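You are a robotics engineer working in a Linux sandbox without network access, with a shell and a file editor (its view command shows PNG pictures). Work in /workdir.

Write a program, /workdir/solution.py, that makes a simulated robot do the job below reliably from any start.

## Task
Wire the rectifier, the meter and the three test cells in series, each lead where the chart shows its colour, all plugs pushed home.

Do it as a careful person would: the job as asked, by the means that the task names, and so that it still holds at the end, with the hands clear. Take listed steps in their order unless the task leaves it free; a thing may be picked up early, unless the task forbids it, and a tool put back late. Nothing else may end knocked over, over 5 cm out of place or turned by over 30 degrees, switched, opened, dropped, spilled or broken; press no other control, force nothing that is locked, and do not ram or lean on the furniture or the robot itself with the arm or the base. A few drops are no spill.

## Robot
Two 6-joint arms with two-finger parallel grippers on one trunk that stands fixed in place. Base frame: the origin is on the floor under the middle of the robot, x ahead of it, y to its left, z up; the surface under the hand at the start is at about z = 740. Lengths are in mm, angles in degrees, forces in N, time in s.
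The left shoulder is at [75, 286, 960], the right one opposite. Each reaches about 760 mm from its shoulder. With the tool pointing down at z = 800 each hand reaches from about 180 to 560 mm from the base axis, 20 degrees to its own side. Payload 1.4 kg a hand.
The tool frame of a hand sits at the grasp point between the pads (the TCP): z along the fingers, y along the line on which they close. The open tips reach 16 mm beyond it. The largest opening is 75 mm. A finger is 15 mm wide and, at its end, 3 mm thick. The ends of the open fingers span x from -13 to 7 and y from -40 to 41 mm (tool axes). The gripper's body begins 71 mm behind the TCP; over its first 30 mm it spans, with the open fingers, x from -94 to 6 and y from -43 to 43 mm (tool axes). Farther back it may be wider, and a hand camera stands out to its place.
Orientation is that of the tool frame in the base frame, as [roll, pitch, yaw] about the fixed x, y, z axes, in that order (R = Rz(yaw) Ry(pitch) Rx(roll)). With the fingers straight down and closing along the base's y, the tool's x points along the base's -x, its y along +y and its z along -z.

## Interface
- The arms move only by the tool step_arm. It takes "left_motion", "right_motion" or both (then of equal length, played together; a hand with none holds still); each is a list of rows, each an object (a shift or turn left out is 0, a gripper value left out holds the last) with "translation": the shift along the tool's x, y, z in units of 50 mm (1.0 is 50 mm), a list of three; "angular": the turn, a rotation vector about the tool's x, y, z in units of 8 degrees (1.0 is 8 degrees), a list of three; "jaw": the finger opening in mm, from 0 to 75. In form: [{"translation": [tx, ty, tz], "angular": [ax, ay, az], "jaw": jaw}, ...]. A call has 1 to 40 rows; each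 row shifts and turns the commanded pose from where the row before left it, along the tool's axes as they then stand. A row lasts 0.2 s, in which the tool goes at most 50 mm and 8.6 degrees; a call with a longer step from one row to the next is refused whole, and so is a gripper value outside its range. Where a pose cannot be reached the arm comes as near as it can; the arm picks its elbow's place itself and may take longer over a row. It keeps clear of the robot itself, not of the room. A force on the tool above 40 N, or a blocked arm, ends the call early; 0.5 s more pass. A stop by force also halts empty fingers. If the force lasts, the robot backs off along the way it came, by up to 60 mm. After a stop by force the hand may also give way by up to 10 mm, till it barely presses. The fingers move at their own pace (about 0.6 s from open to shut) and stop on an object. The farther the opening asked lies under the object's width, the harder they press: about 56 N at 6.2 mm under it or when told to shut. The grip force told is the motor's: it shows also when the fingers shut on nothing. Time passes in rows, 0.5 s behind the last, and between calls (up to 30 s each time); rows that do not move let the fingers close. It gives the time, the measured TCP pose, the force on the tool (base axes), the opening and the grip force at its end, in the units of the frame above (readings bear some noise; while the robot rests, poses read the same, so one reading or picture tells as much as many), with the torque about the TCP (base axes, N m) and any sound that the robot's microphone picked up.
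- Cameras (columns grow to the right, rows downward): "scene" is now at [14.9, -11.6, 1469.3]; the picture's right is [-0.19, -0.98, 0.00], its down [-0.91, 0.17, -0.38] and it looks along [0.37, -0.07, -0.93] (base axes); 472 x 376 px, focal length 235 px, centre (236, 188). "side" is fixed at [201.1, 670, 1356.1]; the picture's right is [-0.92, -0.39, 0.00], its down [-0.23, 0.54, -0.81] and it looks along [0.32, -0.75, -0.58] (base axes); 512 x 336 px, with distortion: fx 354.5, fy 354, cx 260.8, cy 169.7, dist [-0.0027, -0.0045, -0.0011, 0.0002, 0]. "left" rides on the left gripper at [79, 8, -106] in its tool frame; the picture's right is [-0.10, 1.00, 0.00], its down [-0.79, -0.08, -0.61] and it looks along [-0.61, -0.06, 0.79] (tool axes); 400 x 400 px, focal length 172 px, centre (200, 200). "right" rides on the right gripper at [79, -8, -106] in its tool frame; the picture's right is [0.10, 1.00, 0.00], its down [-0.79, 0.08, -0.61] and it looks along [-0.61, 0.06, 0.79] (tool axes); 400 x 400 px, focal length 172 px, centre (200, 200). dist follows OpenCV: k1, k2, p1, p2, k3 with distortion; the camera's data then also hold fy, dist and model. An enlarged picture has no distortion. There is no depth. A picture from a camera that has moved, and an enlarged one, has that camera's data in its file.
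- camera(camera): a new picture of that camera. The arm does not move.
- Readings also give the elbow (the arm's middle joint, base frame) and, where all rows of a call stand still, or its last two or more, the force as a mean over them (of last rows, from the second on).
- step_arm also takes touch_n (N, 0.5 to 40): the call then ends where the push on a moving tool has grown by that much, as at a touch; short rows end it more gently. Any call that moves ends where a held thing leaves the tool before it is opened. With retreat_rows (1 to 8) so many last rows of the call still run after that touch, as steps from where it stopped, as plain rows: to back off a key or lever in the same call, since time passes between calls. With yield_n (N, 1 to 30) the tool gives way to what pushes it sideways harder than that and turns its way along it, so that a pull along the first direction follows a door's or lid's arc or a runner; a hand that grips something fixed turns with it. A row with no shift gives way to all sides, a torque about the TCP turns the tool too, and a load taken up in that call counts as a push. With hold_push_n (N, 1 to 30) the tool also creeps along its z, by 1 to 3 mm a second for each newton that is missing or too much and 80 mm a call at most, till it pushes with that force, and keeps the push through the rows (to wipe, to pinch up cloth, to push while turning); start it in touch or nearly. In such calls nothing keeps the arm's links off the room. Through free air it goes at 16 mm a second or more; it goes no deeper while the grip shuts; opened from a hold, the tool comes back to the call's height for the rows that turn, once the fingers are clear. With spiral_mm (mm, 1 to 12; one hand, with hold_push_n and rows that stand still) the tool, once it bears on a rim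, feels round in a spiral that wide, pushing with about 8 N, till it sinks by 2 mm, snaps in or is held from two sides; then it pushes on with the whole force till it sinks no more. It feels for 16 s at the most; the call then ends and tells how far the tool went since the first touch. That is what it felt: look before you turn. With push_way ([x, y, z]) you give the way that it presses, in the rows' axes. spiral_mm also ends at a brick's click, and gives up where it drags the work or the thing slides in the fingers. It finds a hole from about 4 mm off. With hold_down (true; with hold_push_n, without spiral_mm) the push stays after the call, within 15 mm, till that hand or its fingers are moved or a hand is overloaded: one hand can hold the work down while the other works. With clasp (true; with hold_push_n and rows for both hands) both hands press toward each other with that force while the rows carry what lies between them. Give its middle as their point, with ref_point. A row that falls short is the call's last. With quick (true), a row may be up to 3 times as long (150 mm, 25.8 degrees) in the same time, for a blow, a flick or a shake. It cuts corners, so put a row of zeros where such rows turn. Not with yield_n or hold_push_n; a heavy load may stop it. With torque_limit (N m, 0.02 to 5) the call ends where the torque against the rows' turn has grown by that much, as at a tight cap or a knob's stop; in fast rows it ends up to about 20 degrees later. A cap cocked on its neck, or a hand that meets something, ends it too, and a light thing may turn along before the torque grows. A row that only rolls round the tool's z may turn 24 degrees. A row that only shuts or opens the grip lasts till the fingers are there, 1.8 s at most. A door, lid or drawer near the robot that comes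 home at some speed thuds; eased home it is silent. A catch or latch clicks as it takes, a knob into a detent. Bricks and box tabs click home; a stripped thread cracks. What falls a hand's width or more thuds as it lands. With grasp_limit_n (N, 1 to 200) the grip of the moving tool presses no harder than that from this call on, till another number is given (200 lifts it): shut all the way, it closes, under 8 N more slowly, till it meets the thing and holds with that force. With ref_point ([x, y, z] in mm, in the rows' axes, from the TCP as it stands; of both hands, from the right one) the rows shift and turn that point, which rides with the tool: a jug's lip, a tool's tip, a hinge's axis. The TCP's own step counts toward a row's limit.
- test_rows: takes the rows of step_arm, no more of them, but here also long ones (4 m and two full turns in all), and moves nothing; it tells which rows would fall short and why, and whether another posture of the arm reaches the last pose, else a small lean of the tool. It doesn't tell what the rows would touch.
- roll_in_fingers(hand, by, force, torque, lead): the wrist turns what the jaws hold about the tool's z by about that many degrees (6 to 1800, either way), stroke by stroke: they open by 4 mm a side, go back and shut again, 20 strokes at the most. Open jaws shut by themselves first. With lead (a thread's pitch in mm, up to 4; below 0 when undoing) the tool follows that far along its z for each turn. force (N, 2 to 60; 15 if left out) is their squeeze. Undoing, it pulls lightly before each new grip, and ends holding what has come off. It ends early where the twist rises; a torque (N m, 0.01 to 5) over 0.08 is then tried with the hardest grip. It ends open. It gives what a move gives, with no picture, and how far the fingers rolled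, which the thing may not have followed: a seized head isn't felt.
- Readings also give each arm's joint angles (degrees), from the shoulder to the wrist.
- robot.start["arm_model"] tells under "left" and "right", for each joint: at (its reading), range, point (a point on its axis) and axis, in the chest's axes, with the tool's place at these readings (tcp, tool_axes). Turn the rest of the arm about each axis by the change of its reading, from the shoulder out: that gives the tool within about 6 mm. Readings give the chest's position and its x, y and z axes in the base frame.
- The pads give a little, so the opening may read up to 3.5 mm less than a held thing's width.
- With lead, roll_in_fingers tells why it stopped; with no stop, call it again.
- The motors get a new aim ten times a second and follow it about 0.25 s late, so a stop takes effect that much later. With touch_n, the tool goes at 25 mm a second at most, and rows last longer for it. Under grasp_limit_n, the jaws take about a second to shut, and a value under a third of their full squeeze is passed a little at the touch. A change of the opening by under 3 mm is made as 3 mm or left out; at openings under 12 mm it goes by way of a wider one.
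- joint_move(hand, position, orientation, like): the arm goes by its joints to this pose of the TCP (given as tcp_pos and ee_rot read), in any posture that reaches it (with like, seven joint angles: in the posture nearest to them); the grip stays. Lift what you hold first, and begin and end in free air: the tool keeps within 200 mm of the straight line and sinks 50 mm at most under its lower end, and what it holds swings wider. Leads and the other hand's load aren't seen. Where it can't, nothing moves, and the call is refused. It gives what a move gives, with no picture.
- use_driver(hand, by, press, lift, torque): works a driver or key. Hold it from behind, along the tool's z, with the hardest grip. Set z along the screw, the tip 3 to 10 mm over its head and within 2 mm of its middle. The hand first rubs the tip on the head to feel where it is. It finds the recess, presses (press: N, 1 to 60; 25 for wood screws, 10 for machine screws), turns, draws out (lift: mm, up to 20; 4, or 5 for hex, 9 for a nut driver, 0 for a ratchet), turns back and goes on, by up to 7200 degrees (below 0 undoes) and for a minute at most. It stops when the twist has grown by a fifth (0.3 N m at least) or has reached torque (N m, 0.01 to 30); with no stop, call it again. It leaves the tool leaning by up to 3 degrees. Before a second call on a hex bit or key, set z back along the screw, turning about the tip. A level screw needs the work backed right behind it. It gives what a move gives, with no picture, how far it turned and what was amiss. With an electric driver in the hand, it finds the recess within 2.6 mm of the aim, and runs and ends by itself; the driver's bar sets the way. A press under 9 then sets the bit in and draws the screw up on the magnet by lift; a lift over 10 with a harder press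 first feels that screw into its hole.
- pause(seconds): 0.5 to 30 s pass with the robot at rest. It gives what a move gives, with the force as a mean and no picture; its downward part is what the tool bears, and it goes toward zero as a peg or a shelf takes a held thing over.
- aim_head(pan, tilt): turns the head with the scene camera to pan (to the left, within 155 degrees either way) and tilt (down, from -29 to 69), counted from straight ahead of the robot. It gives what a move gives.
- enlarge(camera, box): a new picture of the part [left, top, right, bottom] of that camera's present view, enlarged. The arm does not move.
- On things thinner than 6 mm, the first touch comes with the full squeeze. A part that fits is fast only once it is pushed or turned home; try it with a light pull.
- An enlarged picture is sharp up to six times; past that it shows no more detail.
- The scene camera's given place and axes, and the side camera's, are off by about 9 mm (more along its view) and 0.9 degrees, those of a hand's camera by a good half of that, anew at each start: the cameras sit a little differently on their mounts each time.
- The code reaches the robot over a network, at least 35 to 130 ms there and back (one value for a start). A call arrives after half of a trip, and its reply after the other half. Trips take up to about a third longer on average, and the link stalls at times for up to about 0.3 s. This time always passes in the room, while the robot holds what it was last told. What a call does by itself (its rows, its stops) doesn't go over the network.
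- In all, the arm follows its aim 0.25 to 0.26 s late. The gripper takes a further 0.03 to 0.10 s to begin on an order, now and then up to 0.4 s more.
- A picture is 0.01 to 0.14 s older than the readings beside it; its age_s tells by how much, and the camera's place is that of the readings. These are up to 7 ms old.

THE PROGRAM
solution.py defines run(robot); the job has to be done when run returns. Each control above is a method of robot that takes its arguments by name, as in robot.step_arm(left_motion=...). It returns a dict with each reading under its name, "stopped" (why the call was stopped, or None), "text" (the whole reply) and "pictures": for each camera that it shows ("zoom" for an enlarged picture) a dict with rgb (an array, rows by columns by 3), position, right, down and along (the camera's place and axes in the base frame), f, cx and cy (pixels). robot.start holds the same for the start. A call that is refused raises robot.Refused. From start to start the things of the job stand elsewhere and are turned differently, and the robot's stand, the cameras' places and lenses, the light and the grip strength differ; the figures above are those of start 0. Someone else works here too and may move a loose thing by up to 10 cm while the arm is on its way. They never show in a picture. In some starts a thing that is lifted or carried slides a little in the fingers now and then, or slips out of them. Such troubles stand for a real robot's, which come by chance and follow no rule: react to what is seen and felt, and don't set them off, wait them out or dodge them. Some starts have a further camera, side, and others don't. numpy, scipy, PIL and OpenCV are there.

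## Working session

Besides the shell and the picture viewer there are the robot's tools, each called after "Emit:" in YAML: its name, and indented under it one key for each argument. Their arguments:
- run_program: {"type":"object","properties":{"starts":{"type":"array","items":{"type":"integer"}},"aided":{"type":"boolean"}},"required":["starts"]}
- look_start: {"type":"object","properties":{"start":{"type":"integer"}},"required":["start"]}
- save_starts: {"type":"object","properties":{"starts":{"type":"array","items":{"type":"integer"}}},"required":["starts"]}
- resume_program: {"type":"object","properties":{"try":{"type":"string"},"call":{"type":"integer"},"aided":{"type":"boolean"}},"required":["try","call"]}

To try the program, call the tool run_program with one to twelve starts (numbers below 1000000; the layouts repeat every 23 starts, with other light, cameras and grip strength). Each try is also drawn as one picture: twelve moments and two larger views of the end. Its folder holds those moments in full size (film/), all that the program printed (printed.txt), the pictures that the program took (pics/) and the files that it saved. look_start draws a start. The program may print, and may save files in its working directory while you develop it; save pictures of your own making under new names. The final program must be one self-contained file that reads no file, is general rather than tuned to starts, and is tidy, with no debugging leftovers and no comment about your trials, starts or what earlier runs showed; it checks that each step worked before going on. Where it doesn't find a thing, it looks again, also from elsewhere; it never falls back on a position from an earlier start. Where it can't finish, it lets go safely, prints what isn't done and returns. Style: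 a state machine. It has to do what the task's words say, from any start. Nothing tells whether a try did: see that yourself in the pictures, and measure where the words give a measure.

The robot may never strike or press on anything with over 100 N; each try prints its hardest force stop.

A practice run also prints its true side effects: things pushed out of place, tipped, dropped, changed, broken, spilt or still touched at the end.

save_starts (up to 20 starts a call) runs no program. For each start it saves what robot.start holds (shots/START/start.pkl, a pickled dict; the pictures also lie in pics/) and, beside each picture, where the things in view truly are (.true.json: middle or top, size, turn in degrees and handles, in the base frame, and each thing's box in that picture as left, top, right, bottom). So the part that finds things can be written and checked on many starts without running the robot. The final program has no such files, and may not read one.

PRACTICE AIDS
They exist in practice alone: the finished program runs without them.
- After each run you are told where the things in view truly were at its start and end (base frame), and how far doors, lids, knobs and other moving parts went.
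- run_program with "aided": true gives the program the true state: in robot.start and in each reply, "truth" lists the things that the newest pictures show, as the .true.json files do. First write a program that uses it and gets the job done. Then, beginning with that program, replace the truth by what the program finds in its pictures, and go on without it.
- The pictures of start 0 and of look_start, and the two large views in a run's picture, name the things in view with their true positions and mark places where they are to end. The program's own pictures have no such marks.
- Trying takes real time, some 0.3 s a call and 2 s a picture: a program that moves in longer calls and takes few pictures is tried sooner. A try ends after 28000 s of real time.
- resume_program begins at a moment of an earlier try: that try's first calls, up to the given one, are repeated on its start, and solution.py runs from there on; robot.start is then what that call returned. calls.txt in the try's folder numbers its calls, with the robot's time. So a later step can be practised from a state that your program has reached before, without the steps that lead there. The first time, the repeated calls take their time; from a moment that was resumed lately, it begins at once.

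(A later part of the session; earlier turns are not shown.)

```bash
cd /workdir && wc -l src/*.py && cat src/a_geometry.py src/c_motion.py
```

```text
  183 src/a_geometry.py
  375 src/b_vision.py
  236 src/c_motion.py
  258 src/d_plan.py
  440 src/e_job.py
 1492 total
"""Wires the rectifier, the meter and the three test cells in series, as the chart shows.

The head camera finds the sockets, reads the chart and surveys the leads. The hand cameras guide
each grasp and steer each pin into its hole. A plug counts as home once it has snapped in and is
seen in its socket. Lengths are in mm, angles in degrees and forces in N unless noted.
"""
import itertools
from contextlib import suppress
from dataclasses import dataclass, replace
from enum import Enum, auto

import cv2
import numpy as np
from scipy.optimize import least_squares, linear_sum_assignment
from scipy.spatial import ConvexHull
from scipy.spatial.transform import Rotation

UP = np.array([0.0, 0.0, 1.0])
TABLE_Z = 740.0

# The sockets, from left to right: their names, the colour of their discs, their spacing.
SOCKET_NAMES = ("rectifier -", "rectifier +", "meter IN", "meter OUT", "cell A +", "cell A -",
                "cell B +", "cell B -", "cell C +", "cell C -")
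SOCKET_DISCS = ("black", "red", "grey", "grey", "red", "black", "red", "black", "red", "black")
SOCKET_SPACING = np.array([0.0, 70, 175, 235, 345, 405, 485, 545, 625, 685])
ROW_MIDDLE = SOCKET_SPACING[-1] / 2
SOCKET_Z = TABLE_Z + 40
DISC_RADIUS = 9.0
HOLE_RADIUS = 2.2

# A plug, measured back from the tip of its pin, and a short lead's U.
COLOURS = ("red", "yellow", "green", "blue", "black")
BODY_FRONT, BODY_REAR, SLEEVE_END = 16.0, 46.0, 56.0
BODY_RADIUS = 5.9
LYING_HEIGHT = 5.5
PINCH = 33.0  # where it is gripped
HOME_DEPTH = 16.0
LEAD_WIDTH = 82.0
LEAST_SCORE = 0.33

# One finger's outline as the hand camera sees it: tool x, distance from the pad's plane, tool z.
FINGER = np.array([[-35, 0.3, -30], [-12.8, 0, 9.5], [-5.2, 0, 16], [6, 0, 16.3], [6, 3.1, 16.3],
                   [6, 7.2, -8.4], [6, 18.1, -35]])
HAND_LENS = (172.0, np.array([400.0, 400.0]))  # focal length and picture size, in pixels


class Trouble(Exception):
    """A step did not work out."""


# ---------------------------------------------------------------------------------- geometry

def bearing(yaw):
    """The level unit vector at this angle from the base's x."""
    return np.array([np.cos(np.radians(yaw)), np.sin(np.radians(yaw)), 0.0])


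def wrapped(angle):
    return (angle + 180.0) % 360.0 - 180.0


def unit(vectors):
    return vectors / np.linalg.norm(vectors, axis=-1, keepdims=True)


def orthonormal(columns):
    u, _, v = np.linalg.svd(np.array(columns, float).T)
    return u @ v


def tool_axes(yaw, tilt):
    """The tool's axes with the fingers pointing down and leaning by tilt toward yaw."""
    return Rotation.from_euler("ZY", [yaw, -tilt], degrees=True).as_matrix() @ np.diag([-1.0, 1, -1])


@dataclass
class Pose:
    place: np.ndarray
    axes: np.ndarray

    def world(self, points):
        return self.place + np.asarray(points, float) @ self.axes.T

    def local(self, points):
        return (np.asarray(points, float) - self.place) @ self.axes

    def __matmul__(self, inner):
        return Pose(self.world(inner.place), self.axes @ inner.axes)

    def inverse(self):
        return Pose(-self.place @ self.axes, self.axes.T)

    def shifted(self, by):
        return Pose(self.place + by, self.axes)

    def raised_to(self, z):
        return self.shifted(max(0.0, z - self.place[2]) * UP)

    def turn_to(self, other):
        """The rotation vector (radians, own axes) that leads to the other pose."""
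        return Rotation.from_matrix(self.axes.T @ other.axes).as_rotvec()

    @property
    def tilt(self):
        return np.degrees(np.arctan2(-self.axes[2, 0], -self.axes[2, 2]))


@dataclass
class Row:
    """The line of sockets: its left end, the way into the holes, and how it seems to slope."""
    start: np.ndarray
    yaw: float
    slope: float = 0.0

    @property
    def inward(self):
        return bearing(self.yaw)

    @property
    def rightward(self):
        return bearing(self.yaw - 90)

    def point(self, along, depth=0.0, z=None):
        """The point so far to the right of the first socket and so far behind the panels."""
        point = self.start + along * (self.rightward + self.slope * UP) + depth * self.inward
        return point if z is None else np.array([point[0], point[1], z])

    def measure(self, points):
        """The reverse of point: (along, depth)."""
        offset = np.asarray(points, float) - self.start
        return offset @ self.rightward, offset @ self.inward

    def holes(self):
        return np.array([self.point(along) for along in SOCKET_SPACING])

    def frame(self):
        rightward = unit(self.rightward + self.slope * UP)
        return Pose(self.point(ROW_MIDDLE), np.c_[rightward, self.inward, np.cross(rightward, self.inward)])


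@dataclass
class Plug:
    """A plug that lies level."""
    colour: str
    middle: np.ndarray
    yaw: float
    score: float = 0.0

    def point(self, behind_tip):
        return self.middle + ((BODY_FRONT + BODY_REAR) / 2 - behind_tip) * bearing(self.yaw)

    @property
    def frame(self):
        """The plug's own axes (forward, left, up), placed at the tip."""
        return Pose(self.point(0), np.c_[bearing(self.yaw), bearing(self.yaw + 90), UP])

    def overlaps(self, other):
        forward, left, _ = (other.middle - self.middle) @ self.frame.axes
        return abs(forward) < 26 and abs(left) < 9


@dataclass
class Grip:
    """How a plug sits in a hand: its tip in tool axes, and the tool tilt at which it is level."""
    colour: str
    tip: np.ndarray
    tilt: float

    @property
    def frame(self):
        """The plug's own axes (forward, left, up) in the tool's, placed at the tip."""
        return Pose(self.tip, tool_axes(0, self.tilt).T)


def plug_rings():
    """Points round a plug in its own axes: of the eight-sided body, the sleeve and the cord's end."""
    def ring(behind_tip, radius):
        angles = np.radians(22.5 + 45 * np.arange(8))
        return np.c_[np.full(8, -behind_tip), radius * np.cos(angles), radius * np.sin(angles)]
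    return (np.vstack([ring(BODY_FRONT, BODY_RADIUS), ring(BODY_REAR, BODY_RADIUS)]),
            np.vstack([ring(BODY_REAR, 4.1), ring(SLEEVE_END, 3.0)]),
            np.vstack([ring(SLEEVE_END, 3.7), ring(SLEEVE_END + 6, 4.6)]))


# ---------------------------------------------------------------------------------- the arms

JOINTS = [0, 1, 3, 4, 5, 6]
STIFFNESS = np.array([80, 70, 80, 10.5, 10, 10]) * 1000.0  # N mm per radian
PLAY = np.radians([0.13, 0.29, 0.13, 0.17, 0.19, 0.15])  # how far friction lets each joint trail
OFFSET_SPREAD = np.radians([1.2, 1.2, 1.5, 4, 3, 3])  # how far the joints may be from their readings
GRIPPER_BODY = np.array([[-50, 30, -30], [-96, 43, -46], [-96, 43, -101], [6, 43, -101], [6, 43, -65]])
TRAVEL_Z = TABLE_Z + 135


class Chain:
    """One arm's kinematics. Joint angles are in radians."""

    def __init__(self, model, chest):
        self.rest = np.radians(model["at"])[JOINTS]
        self.limits = np.radians(model["range"])[JOINTS]
        self.points = chest.world(model["point"])[JOINTS]
        self.axes = unit(np.array(model["axis"], float)[JOINTS]) @ chest.axes.T
        self.tool = chest @ Pose(np.array(model["tcp"], float), orthonormal(model["tool_axes"]))

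    def forward(self, angles):
        """The tool's pose, and how it shifts and turns with each joint."""
        link, points, axes = Pose(np.zeros(3), np.eye(3)), [], []
        for point, axis, angle in zip(self.points, self.axes, angles - self.rest):
            points.append(link.world(point))
            axes.append(link.axes @ axis)
            turn = cv2.Rodrigues(axis * angle)[0]
            link = link @ Pose(point - turn @ point, turn)
        tool = link @ self.tool
        return tool, np.vstack([np.cross(axes, tool.place - points).T, np.transpose(axes)])

    def pose(self, angles):
        return self.forward(angles)[0]

    def inverse(self, target, angles):
        """The joint angles near the given ones that reach a pose, or None."""
        for _ in range(40):
            tool, jacobian = self.forward(angles)
            error = np.r_[target.place - tool.place, tool.axes @ tool.turn_to(target)]
            step = np.linalg.lstsq(jacobian, error, rcond=None)[0]
            angles = angles + step * min(1.0, 0.35 / (np.abs(step).max() + 1e-12))
            if np.abs(step).max() < 1e-5:
                return angles
        return None


def rows_between(start, end, pace):
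    """Equal rows, of so many mm at most, from one commanded pose to another."""
    turn, shift = start.turn_to(end), start.local(end.place)
    count = int(max(np.linalg.norm(shift) / pace, np.degrees(np.linalg.norm(turn)) / 7)) + 1
    return [{"translation": (shift @ cv2.Rodrigues(turn * k / count)[0] / count / 50).tolist(),
             "angular": (np.degrees(turn) / count / 8).tolist()} for k in range(count)]


class Hand:
    """One arm with its gripper and camera. Poses are true ones: the readings' offsets are taken off."""

    def __init__(self, robot, name):
        self.robot, self.name = robot, name
        self.side = 1 if name == "left" else -1
        start = robot.start
        chest = Pose(np.array(start["chest position"], float), orthonormal(start["chest axes"]))
        self.chain = Chain(start["arm_model"][name], chest)
        self.offsets, self.sag = np.zeros(len(JOINTS)), np.zeros(len(JOINTS))
        self.camera_shift = np.zeros(3)
        self.heard_snap = False
        self.note(start)
        self.aim = self.chain.pose(self.readings)
        self.mount = self.aim.inverse() @ View(start["pictures"][name]).camera
        self.floor = TABLE_Z
        self.grip = None

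    def note(self, reply):
        """Takes over the readings of a reply."""
        axes = Rotation.from_euler("xyz", reply[f"{self.name}_ee_rot"], degrees=True).as_matrix()
        tool = Pose(np.array(reply[f"{self.name}_tcp_pos"], float), axes)
        self.readings = self.chain.inverse(tool, np.radians(reply[f"{self.name}_joint angles"])[JOINTS])
        self.opening = reply[f"{self.name}_gripper_width"]
        self.heard_snap |= "snap" in reply["text"]

    @property
    def angles(self):
        return self.readings + self.offsets

    @property
    def pose(self):
        return self.chain.pose(self.angles)

    @property
    def tip(self):
        return self.pose.world(self.grip.tip)

    def reaches(self, *targets):
        """Whether the arm can take these poses, one after the other."""
        rows, aim = [], self.aim
        for target in targets:
            angles = self.chain.inverse(target, self.chain.rest)
            if angles is None:
                return False
            angles = angles - self.offsets
            if np.min([angles - self.chain.limits[:, 0], self.chain.limits[:, 1] - angles]) < np.radians(3):
                return False
            ahead = self.chain.pose(angles)
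            rows.append({"translation": (aim.local(ahead.place) / 50).tolist(),
                         "angular": (np.degrees(aim.turn_to(ahead)) / 8).tolist()})
            aim = ahead
        text = self.robot.test_rows(**{f"{self.name}_motion": rows})["text"]
        log("  test", self.name, targets[-1].place, text[:200]) if "every row is in reach" not in text else 0  # dev
        return "every row is in reach" in text

    def send(self, rows, aim):
        """Plays the rows that lead to an aim. Gives why they were stopped, if they were."""
        for first in range(0, len(rows), 40):
            reply = self.robot.step_arm(**{f"{self.name}_motion": rows[first:first + 40]})
            self.note(reply)
            dev_reply(self, reply)  # dev
            if reply["stopped"]:
                self.aim = self.chain.pose(self.readings)
                return reply["stopped"]
            if "out of reach" in reply["text"]:
                self.aim = self.chain.pose(self.readings + self.sag)
                raise Trouble(f"the {self.name} arm falls short of its way")
        self.aim = aim
        return None

    def follow(self, orders, pace, jaw=None):
        """Commands these joint angles, one after the other."""
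        aims = [self.aim] + [self.chain.pose(order - self.offsets + self.sag) for order in orders]
        rows = [row for start, end in zip(aims, aims[1:]) for row in rows_between(start, end, pace)]
        if jaw is not None:
            rows[0]["jaw"] = jaw
        return self.send(rows + [{"translation": [0, 0, 0]}], aims[-1])

    def solve(self, target, near):
        angles = self.chain.inverse(target, near)
        if angles is None:
            raise Trouble(f"the {self.name} arm cannot reach {np.round(target.place)}")
        return angles

    def move(self, *targets, jaw=None, pace=35.0, touching=False):
        """Goes through these poses, allowing for friction. Unless touching, the sag is learnt anew."""
        goals = [self.angles]
        for target in targets:
            goals.append(self.solve(target, goals[-1]))
        stopped = self.follow(goals[1:] + PLAY * np.clip(np.diff(goals, axis=0) / np.radians(0.15), -1, 1), pace, jaw)
        log("  move", self.name, target.place, "err", self.pose.place - target.place, np.degrees(self.pose.turn_to(target)), "sag", np.degrees(self.sag), "w", self.opening) if MOVES else 0  # dev
        if stopped:
            raise Trouble(f"the {self.name} arm {stopped}")
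        if not touching:
            self.learn_sag(goals[-1] - self.angles)

    def press(self, target, way, forces):
        """Winds the soft joints up so that, at this pose, the plug's tip exerts one force after another."""
        goal = self.solve(target, self.angles)
        per_newton = np.r_[way, np.cross(target.axes @ self.grip.tip, way)] @ self.chain.forward(goal)[1] / STIFFNESS
        self.follow(goal + np.outer(forces, per_newton), 12.0)

    def learn_sag(self, missed):
        """Small misses are mostly chance and count in part; after a large one the aim is set anew."""
        if np.abs(missed).max() < np.radians(1.5):
            self.sag = self.sag + 0.35 * missed
        else:
            log("  rebase", self.name, np.degrees(missed))  # dev
            self.aim = self.chain.pose(self.readings + self.sag)

    def settle(self, target, within, point=(0, 0, 0)):
        """Moves until this point of the tool is within so much of its target. Gives what is left."""
        for _ in range(5):
            error = np.linalg.norm(self.pose.world(point) - target.world(point))
            if error < within:
                break
            self.move(target, pace=15.0)
        return np.linalg.norm(self.pose.world(point) - target.world(point))

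    def travel(self, target, height=TRAVEL_Z, jaw=None):
        """Goes up to a safe height, across, and down to a pose."""
        self.move(self.pose.raised_to(height), target.raised_to(height), target, jaw=jaw)
        if self.settle(target, 5.0) > 15:
            raise Trouble(f"the {self.name} arm did not get to {np.round(target.place)}")

    def set_jaw(self, opening):
        self.send([{"jaw": opening}, {"jaw": opening}], self.aim)

    def look(self, points=None, box=None):
        """An enlarged view of these points or of this box, with the fingers marked as hidden."""
        if box is None:
            box = zoom_box(self.pose @ self.mount.shifted(self.camera_shift), HAND_LENS, points)
        reply = self.robot.enlarge(camera=self.name, box=box)
        view = View(reply["pictures"]["zoom"])
        self.readings = self.chain.inverse(view.camera @ self.mount.inverse(), self.readings)
        view.tool = self.pose
        view.camera = view.tool @ self.mount.shifted(self.camera_shift)
        for outline in finger_outlines(max(self.opening, 2 * LYING_HEIGHT if self.grip else 0)):
            view.hide(view.pixel(view.tool.world(outline)), 0.5 * view.focal / 135)
        dev_look(self, reply, view)  # dev
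        return view


def hand_hull(opening):
    """The planes that bound the fingers and the gripper's body, in tool axes."""
    return ConvexHull(np.vstack([*finger_outlines(opening), GRIPPER_BODY, GRIPPER_BODY * [1, -1, 1]])).equations


@dataclass
class Sighting:
    """Sockets that a hand camera saw: the joint readings then, and the rays in tool axes."""
    hand: Hand
    readings: np.ndarray
    sockets: np.ndarray
    rays: np.ndarray


def calibrate(hands, sightings, seen_row):
    """Fits the hands' joint offsets and the true row to the sightings. Gives the row and the misses."""
    count = len(JOINTS)

    def unpack(x):
        offsets = {hand: x[3 + count * k:3 + count * (k + 1)] * OFFSET_SPREAD for k, hand in enumerate(hands)}
        return Row(seen_row.start + [12 * x[0], 12 * x[1], 0], seen_row.yaw + x[2]), offsets

    def misses(x):
        row, offsets = unpack(x)
        holes = row.holes()
        for seen in sightings:
            tool = seen.hand.chain.pose(seen.readings + offsets[seen.hand])
            yield np.cross(seen.rays, tool.local(holes[seen.sockets]) - seen.hand.mount.place - seen.hand.camera_shift)

    fit = least_squares(lambda x: np.r_[np.vstack(list(misses(x))).ravel(), x], np.zeros(3 + count * len(hands)),
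                        loss="soft_l1", f_scale=1.5)
    row, offsets = unpack(fit.x)
    for hand in hands:
        hand.offsets = offsets[hand]
    log("calibrate", row.start, row.yaw, *[np.degrees(hand.offsets) for hand in hands], np.array([np.median(np.linalg.norm(m, axis=1)) for m in misses(fit.x)]))  # dev
    return row, [np.linalg.norm(miss, axis=1) for miss in misses(fit.x)]
```

```bash
cd /workdir && cat src/e_job.py
```

```text
# ---------------------------------------------------------------------------------- the job

HEAD_AIMS = ((-8, 56), (-8, 50), (0, 60), (-16, 56))
MOST_MOVES, MOST_SETBACKS = 45, 8
PARK_ALONG = 790.0
CARRY_Z = TABLE_Z + 95
PROBE_FORCES, HOME_FORCES = (3, 6, 10, 10, 10, 7, 4), (21.0, 23.0, 23.0, 24.0)
FIRST_TOUCH = 2.5  # how deep the pin seems to be when it first bears on a socket
SEARCH = ((0, 0), (0, 0), (0, 1.8), (0, -1.8), (1.8, 0), (-1.8, 0), (0, 3.2), (0, -3.2))  # (right, up)


class State(Enum):
    PREPARE = auto()
    FIND_ROW = auto()
    CALIBRATE = auto()
    READ_CHART = auto()
    SURVEY = auto()
    PLAN = auto()
    PICK = auto()
    CARRY = auto()
    LINE_UP = auto()
    FEEL_IN = auto()
    PUSH_HOME = auto()
    DRAW_OUT = auto()
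    LET_GO = auto()
    LAY_DOWN = auto()
    RECOVER = auto()
    FINISH = auto()
    DONE = auto()


@dataclass
class Attempt:
    """A held plug on its way into a socket."""
    hand: Hand
    socket: int
    hole: np.ndarray
    tries: int = 0
    aim: np.ndarray = None  # where the pin is pushed: the hole, or a little beside it
    touch: np.ndarray = None  # where its tip was when it first bore on the socket


class Job:
    """The state machine. Each state's method does one step, checks it and names the next state."""

    def __init__(self, robot):
        self.robot = robot
        self.state = State.PREPARE
        self.hands = [Hand(robot, name) for name in ("left", "right")]
        self.head_turns = 0
        self.head = None
        self.head_error = Pose(np.zeros(3), np.eye(3))
        self.row = self.wiring = self.planner = self.bench = None
        self.home = set()
        self.moves = []
        self.attempt = None
        self.moves_made = self.setbacks = 0

    def run(self):
        while self.state is not State.DONE:
            dev_state(self)  # dev
            try:
                self.state = getattr(self, self.state.name.lower())()
            except (Trouble, self.robot.Refused) as trouble:
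                log("TROUBLE", self.state.name, trouble)  # dev
                self.setbacks += 1
                if self.state is State.FINISH:
                    return
                self.state = State.FINISH if self.setbacks > MOST_SETBACKS else State.RECOVER

    # ------------------------------------------------------------------------------ states

    def prepare(self):
        """Parks the hands and finds where their cameras sit, by the look of the fingers."""
        for hand in self.hands:
            hand.travel(Pose(np.array([300.0, 300 * hand.side, TABLE_Z + 190]), tool_axes(0, 0)))
            shots = []
            for opening in (60, 20):
                hand.set_jaw(opening)
                shots.append((hand.look(box=[140, 130, 260, 250]), hand.opening))
            shift = find_camera_shift(shots)
            if shift is None:
                raise Trouble(f"the {hand.name} camera does not show its fingers")
            hand.camera_shift = hand.camera_shift + shift
            self.park(hand)
        return State.FIND_ROW

    def find_row(self):
        """Finds the sockets with the head camera."""
        self.turn_head()
        seen = self.row_from_head(Row(np.array([520.0, 260.0, SOCKET_Z]), 0.0))
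        self.row = Row(seen.start + (SOCKET_Z - seen.point(ROW_MIDDLE)[2]) * UP, seen.yaw)
        self.row.start[2] = SOCKET_Z
        return State.CALIBRATE

    def calibrate(self):
        """Looks at the sockets from many poses, which tells the arms' offsets and the row's true place."""
        seen_row, sightings = self.row, []
        middle = self.row.measure(np.zeros(3))[0]
        spans = ((20.0, min(middle + 20, 300.0)), (SOCKET_SPACING[-1] - 20, middle + 40))
        for hand, span in zip(self.hands, spans):
            for stations in (((-150, 830, 38, 0),), ((-115, 900, 20, 15), (-75, 797, 38, 0))):
                for along, (depth, z, tilt, yaw) in itertools.product(np.linspace(*span, 3), stations):
                    pose = Pose(self.row.point(along, depth, z), tool_axes(self.row.yaw - hand.side * yaw, tilt))
                    if hand.reaches(pose):
                        hand.travel(pose, height=z + 30 if sightings and sightings[-1].hand is hand else TRAVEL_Z, jaw=75)
                        sightings += self.sight(hand, along)
                span = span[::-1]
                if sightings:
                    self.row, misses = calibrate(self.hands, sightings, seen_row)
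            self.park(hand)
            if sum(seen.hand is hand and np.median(miss) < 3 for seen, miss in zip(sightings, misses)) < 5:
                raise Trouble(f"the {hand.name} camera did not find the sockets")
        self.align_head()
        return State.READ_CHART

    def read_chart(self):
        corners = [self.row.point(along, 190, TABLE_Z + rise) for along in (0, 2 * ROW_MIDDLE) for rise in (120, 420)]
        self.wiring = read_wiring(self.look_from_head(corners), self.row)
        if self.wiring is None:
            raise Trouble("the chart cannot be read")
        self.planner = Planner(self.hands, self.row, self.wiring)
        return State.SURVEY

    def survey(self):
        """Looks over the bench with the hands out of the way, and checks the seated plugs."""
        for hand in self.hands:
            self.park(hand)
        self.bench = Bench(self.bench_views(self.row), self.row, self.wiring, self.home)
        return State.PLAN

    def plan(self):
        if len(self.bench.filled) == len(SOCKET_NAMES) or self.moves_made >= MOST_MOVES:
            return State.FINISH
        self.moves = self.planner.choose(self.bench)
        if not self.moves:
            self.turn_head()
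            raise Trouble("no loose plug is both in sight and in reach")
        self.moves_made += 1
        return State.PICK

    def pick(self):
        """Grips the plug of each move. None is lifted till all are held."""
        for move in self.moves:
            try:
                self.grasp(move)
            except Trouble:
                self.planner.failures.append(move)
                raise
        return State.CARRY

    def carry(self):
        move = self.moves[0]
        hand = move.hand
        axes = tool_axes(self.row.yaw, hand.grip.tilt)
        lifted = hand.pose.raised_to(CARRY_Z)
        if move.rest_to:
            hanging, *lowering = laying_out(self.row, move, axes)
            hand.move(lifted, lifting(self.row, lifted, axes), hanging)
            self.robot.pause(seconds=2)
            self.check_hold(hand)
            hand.move(*lowering, pace=15.0)
        else:
            depth = LAY_DEPTH if move.socket is None else -30
            ahead = self.tip_at(hand, self.row.point(move.along, depth))
            hand.move(lifted, ahead.raised_to(CARRY_Z), ahead, pace=25.0)
        self.check_hold(hand)
        if move.socket is None:
            return State.LAY_DOWN
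        self.attempt = Attempt(hand, move.socket, self.row.holes()[move.socket])
        return State.LINE_UP

    def line_up(self):
        """Measures how the plug sits in the fingers, and brings its pin just before the hole."""
        attempt, hand, inward = self.attempt, self.attempt.hand, self.row.inward
        if attempt.tries == len(SEARCH):
            raise Trouble(f"the {hand.grip.colour} plug does not go into {SOCKET_NAMES[attempt.socket]}")
        bias = np.array(SEARCH[attempt.tries]) @ [self.row.rightward, UP]
        attempt.tries += 1
        hand.settle(self.tip_at(hand, attempt.hole - 20 * inward - 12 * UP), 2.0, hand.grip.tip)
        self.check_hold(hand)
        view = self.look_at_tip(hand, 34)
        dev_view("grip", view, hand)  # dev
        grip, score = fit_grip(view, hand.grip)
        log(" fit_grip", hand.grip.frame.local(grip.tip), "tilt", hand.grip.tilt, grip.tilt, "score", score, dev_truth(grip.colour, view.tool @ grip.frame))  # dev
        if score < 0.4 or not 30 < grip.tilt < 48:
            raise Trouble(f"the {grip.colour} plug sits badly in the fingers")
        hand.grip = grip
        for reach in (8, 3, 2, 2):
            seen = find_hole(view, grip, attempt.hole, self.row.yaw, SOCKET_DISCS[attempt.socket], reach)
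            log(" hole", None if seen is None else seen - attempt.hole, "tip", hand.tip - attempt.hole, dev_truth(grip.colour, view.tool @ grip.frame))  # dev
            attempt.hole = attempt.hole if seen is None else seen
            attempt.aim = attempt.hole + bias
            if np.linalg.norm(np.cross(attempt.aim - hand.tip, inward)) < 1.0:
                break
            hand.settle(self.tip_at(hand, attempt.aim - 10 * inward), 0.9, grip.tip)
            view = self.look_at_tip(hand, 20)
            dev_view("near", view, hand)  # dev
        return State.FEEL_IN

    def feel_in(self):
        """Touches the socket and pushes lightly: a pin that has found the hole sinks in."""
        attempt, hand, inward = self.attempt, self.attempt.hand, self.row.inward
        hand.heard_snap = False
        attempt.touch = attempt.aim
        hand.move(self.tip_at(hand, attempt.aim + 6 * inward), pace=2.5, touching=True)
        log(" approach", hand.tip - attempt.aim)  # dev
        attempt.touch = attempt.aim + self.sunk() * inward
        hand.press(self.tip_at(hand, attempt.touch + 5 * inward), inward, PROBE_FORCES)
        log(" probe", hand.tip - attempt.touch, hand.opening)  # dev
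        return State.PUSH_HOME if self.sunk() > 4.2 or hand.heard_snap else State.DRAW_OUT

    def push_home(self):
        """Pushes firmly till the plug snaps in; if it is slow to, with a new grip."""
        hand, inward = self.attempt.hand, self.row.inward
        seat = hand.pose.shifted(4 * inward)
        for pushes, force in enumerate(HOME_FORCES):
            if hand.heard_snap or pushes and self.sunk() < 6:
                break
            if pushes > 1:
                self.grip_anew(hand)
            hand.press(seat, inward, np.r_[np.linspace(8, force, 4), force, np.linspace(force, 0, 6)])
            log(" push", force, hand.tip - self.attempt.touch, hand.opening, hand.heard_snap)  # dev
        return State.LET_GO if hand.heard_snap else State.DRAW_OUT

    def draw_out(self):
        """Draws the pin back for a new try. A plug that holds fast is home after all."""
        attempt, inward = self.attempt, self.row.inward
        if not self.comes_out():
            return State.LET_GO
        attempt.hole = attempt.hole + np.clip((attempt.touch - attempt.aim) @ inward - FIRST_TOUCH, -6, 3) * inward
        attempt.touch = None
        return State.LINE_UP

    def let_go(self):
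        self.leave_in_socket()
        return self.next_move()

    def lay_down(self):
        move = self.moves[0]
        self.put_down(move.hand, move.along)
        return self.next_move()

    def recover(self):
        """Puts down what is held, and starts again from the last thing known for sure."""
        self.moves = []
        self.free_hands()
        return State.PREPARE if self.planner is None else State.SURVEY

    def finish(self):
        self.free_hands()
        home = self.bench.filled if self.bench else set()
        missing = [name for socket, name in enumerate(SOCKET_NAMES) if socket not in home]
        print("No plug is home in: " + ", ".join(missing) if missing else "All plugs are home, as the chart shows them.")
        return State.DONE

    def next_move(self):
        self.moves.pop(0)
        return State.CARRY if self.moves else State.SURVEY

    # ------------------------------------------------------------------------------ looking

    def turn_head(self):
        pan, tilt = HEAD_AIMS[self.head_turns % len(HEAD_AIMS)]
        self.head_turns += 1
        self.robot.aim_head(pan=pan, tilt=tilt)
        self.head = View(self.robot.camera(camera="scene")["pictures"]["scene"])

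    def look_from_head(self, points):
        reply = self.robot.enlarge(camera="scene", box=zoom_box(self.head.camera @ self.head_error, self.head.lens, points))
        view = View(reply["pictures"]["zoom"])
        view.camera = view.camera @ self.head_error
        dev_look(None, reply, view)  # dev
        return view

    def bench_views(self, row, margin=25):
        borders = np.linspace(*BENCH_ALONG, 4)
        return [self.look_from_head([row.point(along, depth, z) for along in (left - margin, right + margin)
                                     for depth, z in ((BENCH_DEPTH[0] - margin, TABLE_Z), (margin, SOCKET_Z))])
                for left, right in zip(borders, borders[1:])]

    def row_from_head(self, guess):
        seen = find_row(self.bench_views(guess, 70), guess)
        if seen is None:
            raise Trouble("the head camera does not show the sockets")
        return seen

    def align_head(self):
        """Corrects the head camera's place so that it sees the row where the hands found it."""
        seen_from = self.row_from_head(self.row).frame().inverse() @ self.head.camera @ self.head_error
        self.head_error = self.head.camera.inverse() @ self.row.frame() @ seen_from

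    def sight(self, hand, along):
        near = np.flatnonzero(np.abs(SOCKET_SPACING - along) < 215)
        view = hand.look([self.row.point(SOCKET_SPACING[k] + side, 0, SOCKET_Z + side) for k in near for side in (-45, 45)])
        found, rays = sight_sockets([view], self.row, near, (-15, 15), np.arange(-5e-4, 5.5e-4, 1e-4), (45, 45))
        DUMP.append(("sight", hand.name, hand.readings, hand.mount.place + hand.camera_shift, found, rays @ view.tool.axes))  # dev
        return [Sighting(hand, hand.readings, found, rays @ view.tool.axes)] if len(found) >= 3 else []

    def refind(self, hand, plug, reach, turn):
        """Finds a plug again with the hand camera."""
        plug = replace(plug, middle=np.r_[plug.middle[:2], hand.floor + LYING_HEIGHT])
        half = np.array([22 + reach, 42 + reach])
        view = hand.look(plug.middle + (half * [[1, 1], [1, -1], [-1, 1], [-1, -1]]) @ plug.frame.axes.T[[1, 0]])
        dev_view("refind", view, hand, plug)  # dev
        sheet = Sheet([view], plug.middle, bearing(plug.yaw - 90), -bearing(plug.yaw), 2 * half, 0.5)
        found = PlugFinder(sheet, plug.colour, 0.7).fit(plug, reach, turn, pull=0.001)
        snap("plug", sheet, text="%.2f" % found.score, polys=plug_polys(sheet, found))  # dev
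        log(" refind", "shift", (found.middle - plug.middle) @ plug.frame.axes, "yaw", wrapped(found.yaw - plug.yaw), "score", found.score, dev_truth(found.colour, found.frame))  # dev
        if found.score < LEAST_SCORE:
            raise Trouble(f"the {plug.colour} plug is not where it was")
        return found

    def look_at_tip(self, hand, around):
        offsets = np.array([[-around, -around], [around, around], [-around, around], [around, -around]])
        return hand.look(hand.tip + offsets @ [self.row.rightward, UP])

    def check_hold(self, hand):
        if not 8.0 < hand.opening < 12.8:
            raise Trouble(f"the {hand.name} hand does not hold a plug by its body ({hand.opening} mm)")

    # ------------------------------------------------------------------------------ handling

    def park(self, hand):
        """Takes a hand out of the head camera's way; the right one keeps off the wall by the bench."""
        y = 460.0 * hand.side if hand.side > 0 or self.row is None else self.row.point(PARK_ALONG)[1]
        pose = Pose(np.array([260.0, y, TABLE_Z + 260]), tool_axes(0, 0))
        if np.linalg.norm(hand.pose.place - pose.place) > 30:
            hand.travel(pose)

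    def tip_at(self, hand, point):
        """The tool's pose that has the held plug level, square to the panels, with its tip here."""
        axes = tool_axes(self.row.yaw, hand.grip.tilt)
        return Pose(point - axes @ hand.grip.tip, axes)

    def touch_down(self, hand, pose):
        """Lowers the hand onto the table near this pose. Gives the table's height as felt."""
        for below in (5, 9, 13):
            target = pose.shifted(-below * UP)
            hand.move(target, pace=2.5, touching=True)
            log(" touch", below, "above target", hand.pose.place - target.place, "floor", hand.pose.place[2] - FINGER_DROP)  # dev
            if hand.pose.place[2] > target.place[2] + 2.2:
                DUMP.append(("floor", hand.name, hand.readings))  # dev
                return hand.pose.place[2] - FINGER_DROP
        raise Trouble(f"the {hand.name} hand does not feel the table")

    def grasp(self, move):
        """Closes in on a plug under the hand camera's guidance, and grips it with the fingers on the table."""
        hand, plug = move.hand, move.plug
        hand.travel(holding(plug, move.tilt, move.skew).shifted(HOVER * UP), jaw=50)
        plug = self.refind(hand, plug, 24, 18)
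        above = holding(plug, move.tilt, move.skew).shifted(36 * UP)
        hand.move(above, jaw=move.opening, pace=20.0)
        hand.settle(above, 2.0)
        plug = self.refind(hand, plug, 6, 6)
        pose = holding(plug, move.tilt, move.skew)
        hand.settle(pose.shifted(14 * UP), 1.5)
        floor = self.touch_down(hand, pose)
        log(" off", (pose.place - hand.pose.place) @ plug.frame.axes)  # dev
        if floor > hand.floor + 5.5:
            hand.floor += 1.5
            raise Trouble(f"the {hand.name} hand came down on something")
        hand.floor = (hand.floor + floor) / 2
        hand.move(hand.pose.shifted(-1.0 * UP), pace=10.0, touching=True)
        hand.set_jaw(0)
        tool = hand.pose
        pinch = np.r_[plug.point(PINCH)[:2], floor + LYING_HEIGHT]
        hand.grip = Grip(plug.colour, tool.local(pinch + PINCH * bearing(plug.yaw + move.skew)) * [1, 0, 1], tool.tilt)
        log(" grip", hand.grip, hand.opening)  # dev
        self.check_hold(hand)

    def sunk(self):
        """How far the held plug has gone in since it touched the socket."""
        return (self.attempt.hand.tip - self.attempt.touch) @ self.row.inward

    def comes_out(self):
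        """Pulls the held plug straight back, lightly. False if it holds fast."""
        hand, inward, touch = self.attempt.hand, self.row.inward, self.attempt.touch
        hand.move(self.tip_at(hand, touch + self.sunk() * inward), pace=8.0, touching=True)
        for back in (11, 20):
            hand.move(self.tip_at(hand, touch - back * inward), pace=5.0, touching=True)
            log(" back", hand.tip - touch)  # dev
            if self.sunk() < -4:
                return True
        return False

    def grip_anew(self, hand):
        """Takes a plug that stands in a socket farther back, in case the hand meets a device."""
        tip = hand.tip
        hand.set_jaw(16)
        hand.move(hand.pose.shifted(-5 * self.row.inward), pace=5.0, touching=True)
        hand.set_jaw(0)
        hand.grip.tip = hand.grip.tip + (tip - hand.tip) @ self.row.inward * hand.grip.frame.axes[:, 0]
        self.check_hold(hand)

    def leave_in_socket(self):
        """Takes the load off a plug that is home, opens the fingers and draws them out backward."""
        hand = self.attempt.hand
        self.home.add(self.attempt.socket)
        self.attempt = hand.grip = None
        hand.move(hand.pose.shifted(-1 * self.row.inward), pace=8.0, touching=True)
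        hand.set_jaw(26)
        here = hand.pose
        hand.move(here.shifted(-45 * here.axes[:, 2]), pace=15.0)

    def put_down(self, hand, along):
        pose = self.tip_at(hand, self.row.point(along, LAY_DEPTH, hand.floor + LYING_HEIGHT))
        hand.settle(pose.shifted(15 * UP), 3.0)
        hand.move(pose.shifted(-3 * UP), pace=2.5, touching=True)
        hand.set_jaw(26)
        hand.grip = None
        hand.move(hand.pose.shifted(50 * UP), pace=15.0)

    def free_hands(self):
        """Lays down the plugs that are still held, lifts the hands off and parks them."""
        attempt = self.attempt
        if attempt and attempt.touch is not None and attempt.hand.opening > 2:
            with suppress(Trouble):
                if attempt.hand.heard_snap or not self.comes_out():
                    self.leave_in_socket()
                attempt.touch = None
            if attempt.touch is not None:
                attempt.hand.grip = None
        self.attempt = None
        for hand in self.hands:
            if hand.grip and hand.opening > 2 and hand.pose.place[2] > hand.floor + FINGER_DROP + 10:
                with suppress(Trouble):
                    along = self.row.measure(hand.tip)[0]
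                    hand.move(self.tip_at(hand, self.row.point(along, LAY_DEPTH, hand.tip[2])), pace=15.0)
                    self.put_down(hand, along)
            hand.grip = None
            hand.set_jaw(30)
        for hand in self.hands:
            with suppress(Trouble):
                self.park(hand)


def run(robot):
    Job(robot).run()
```

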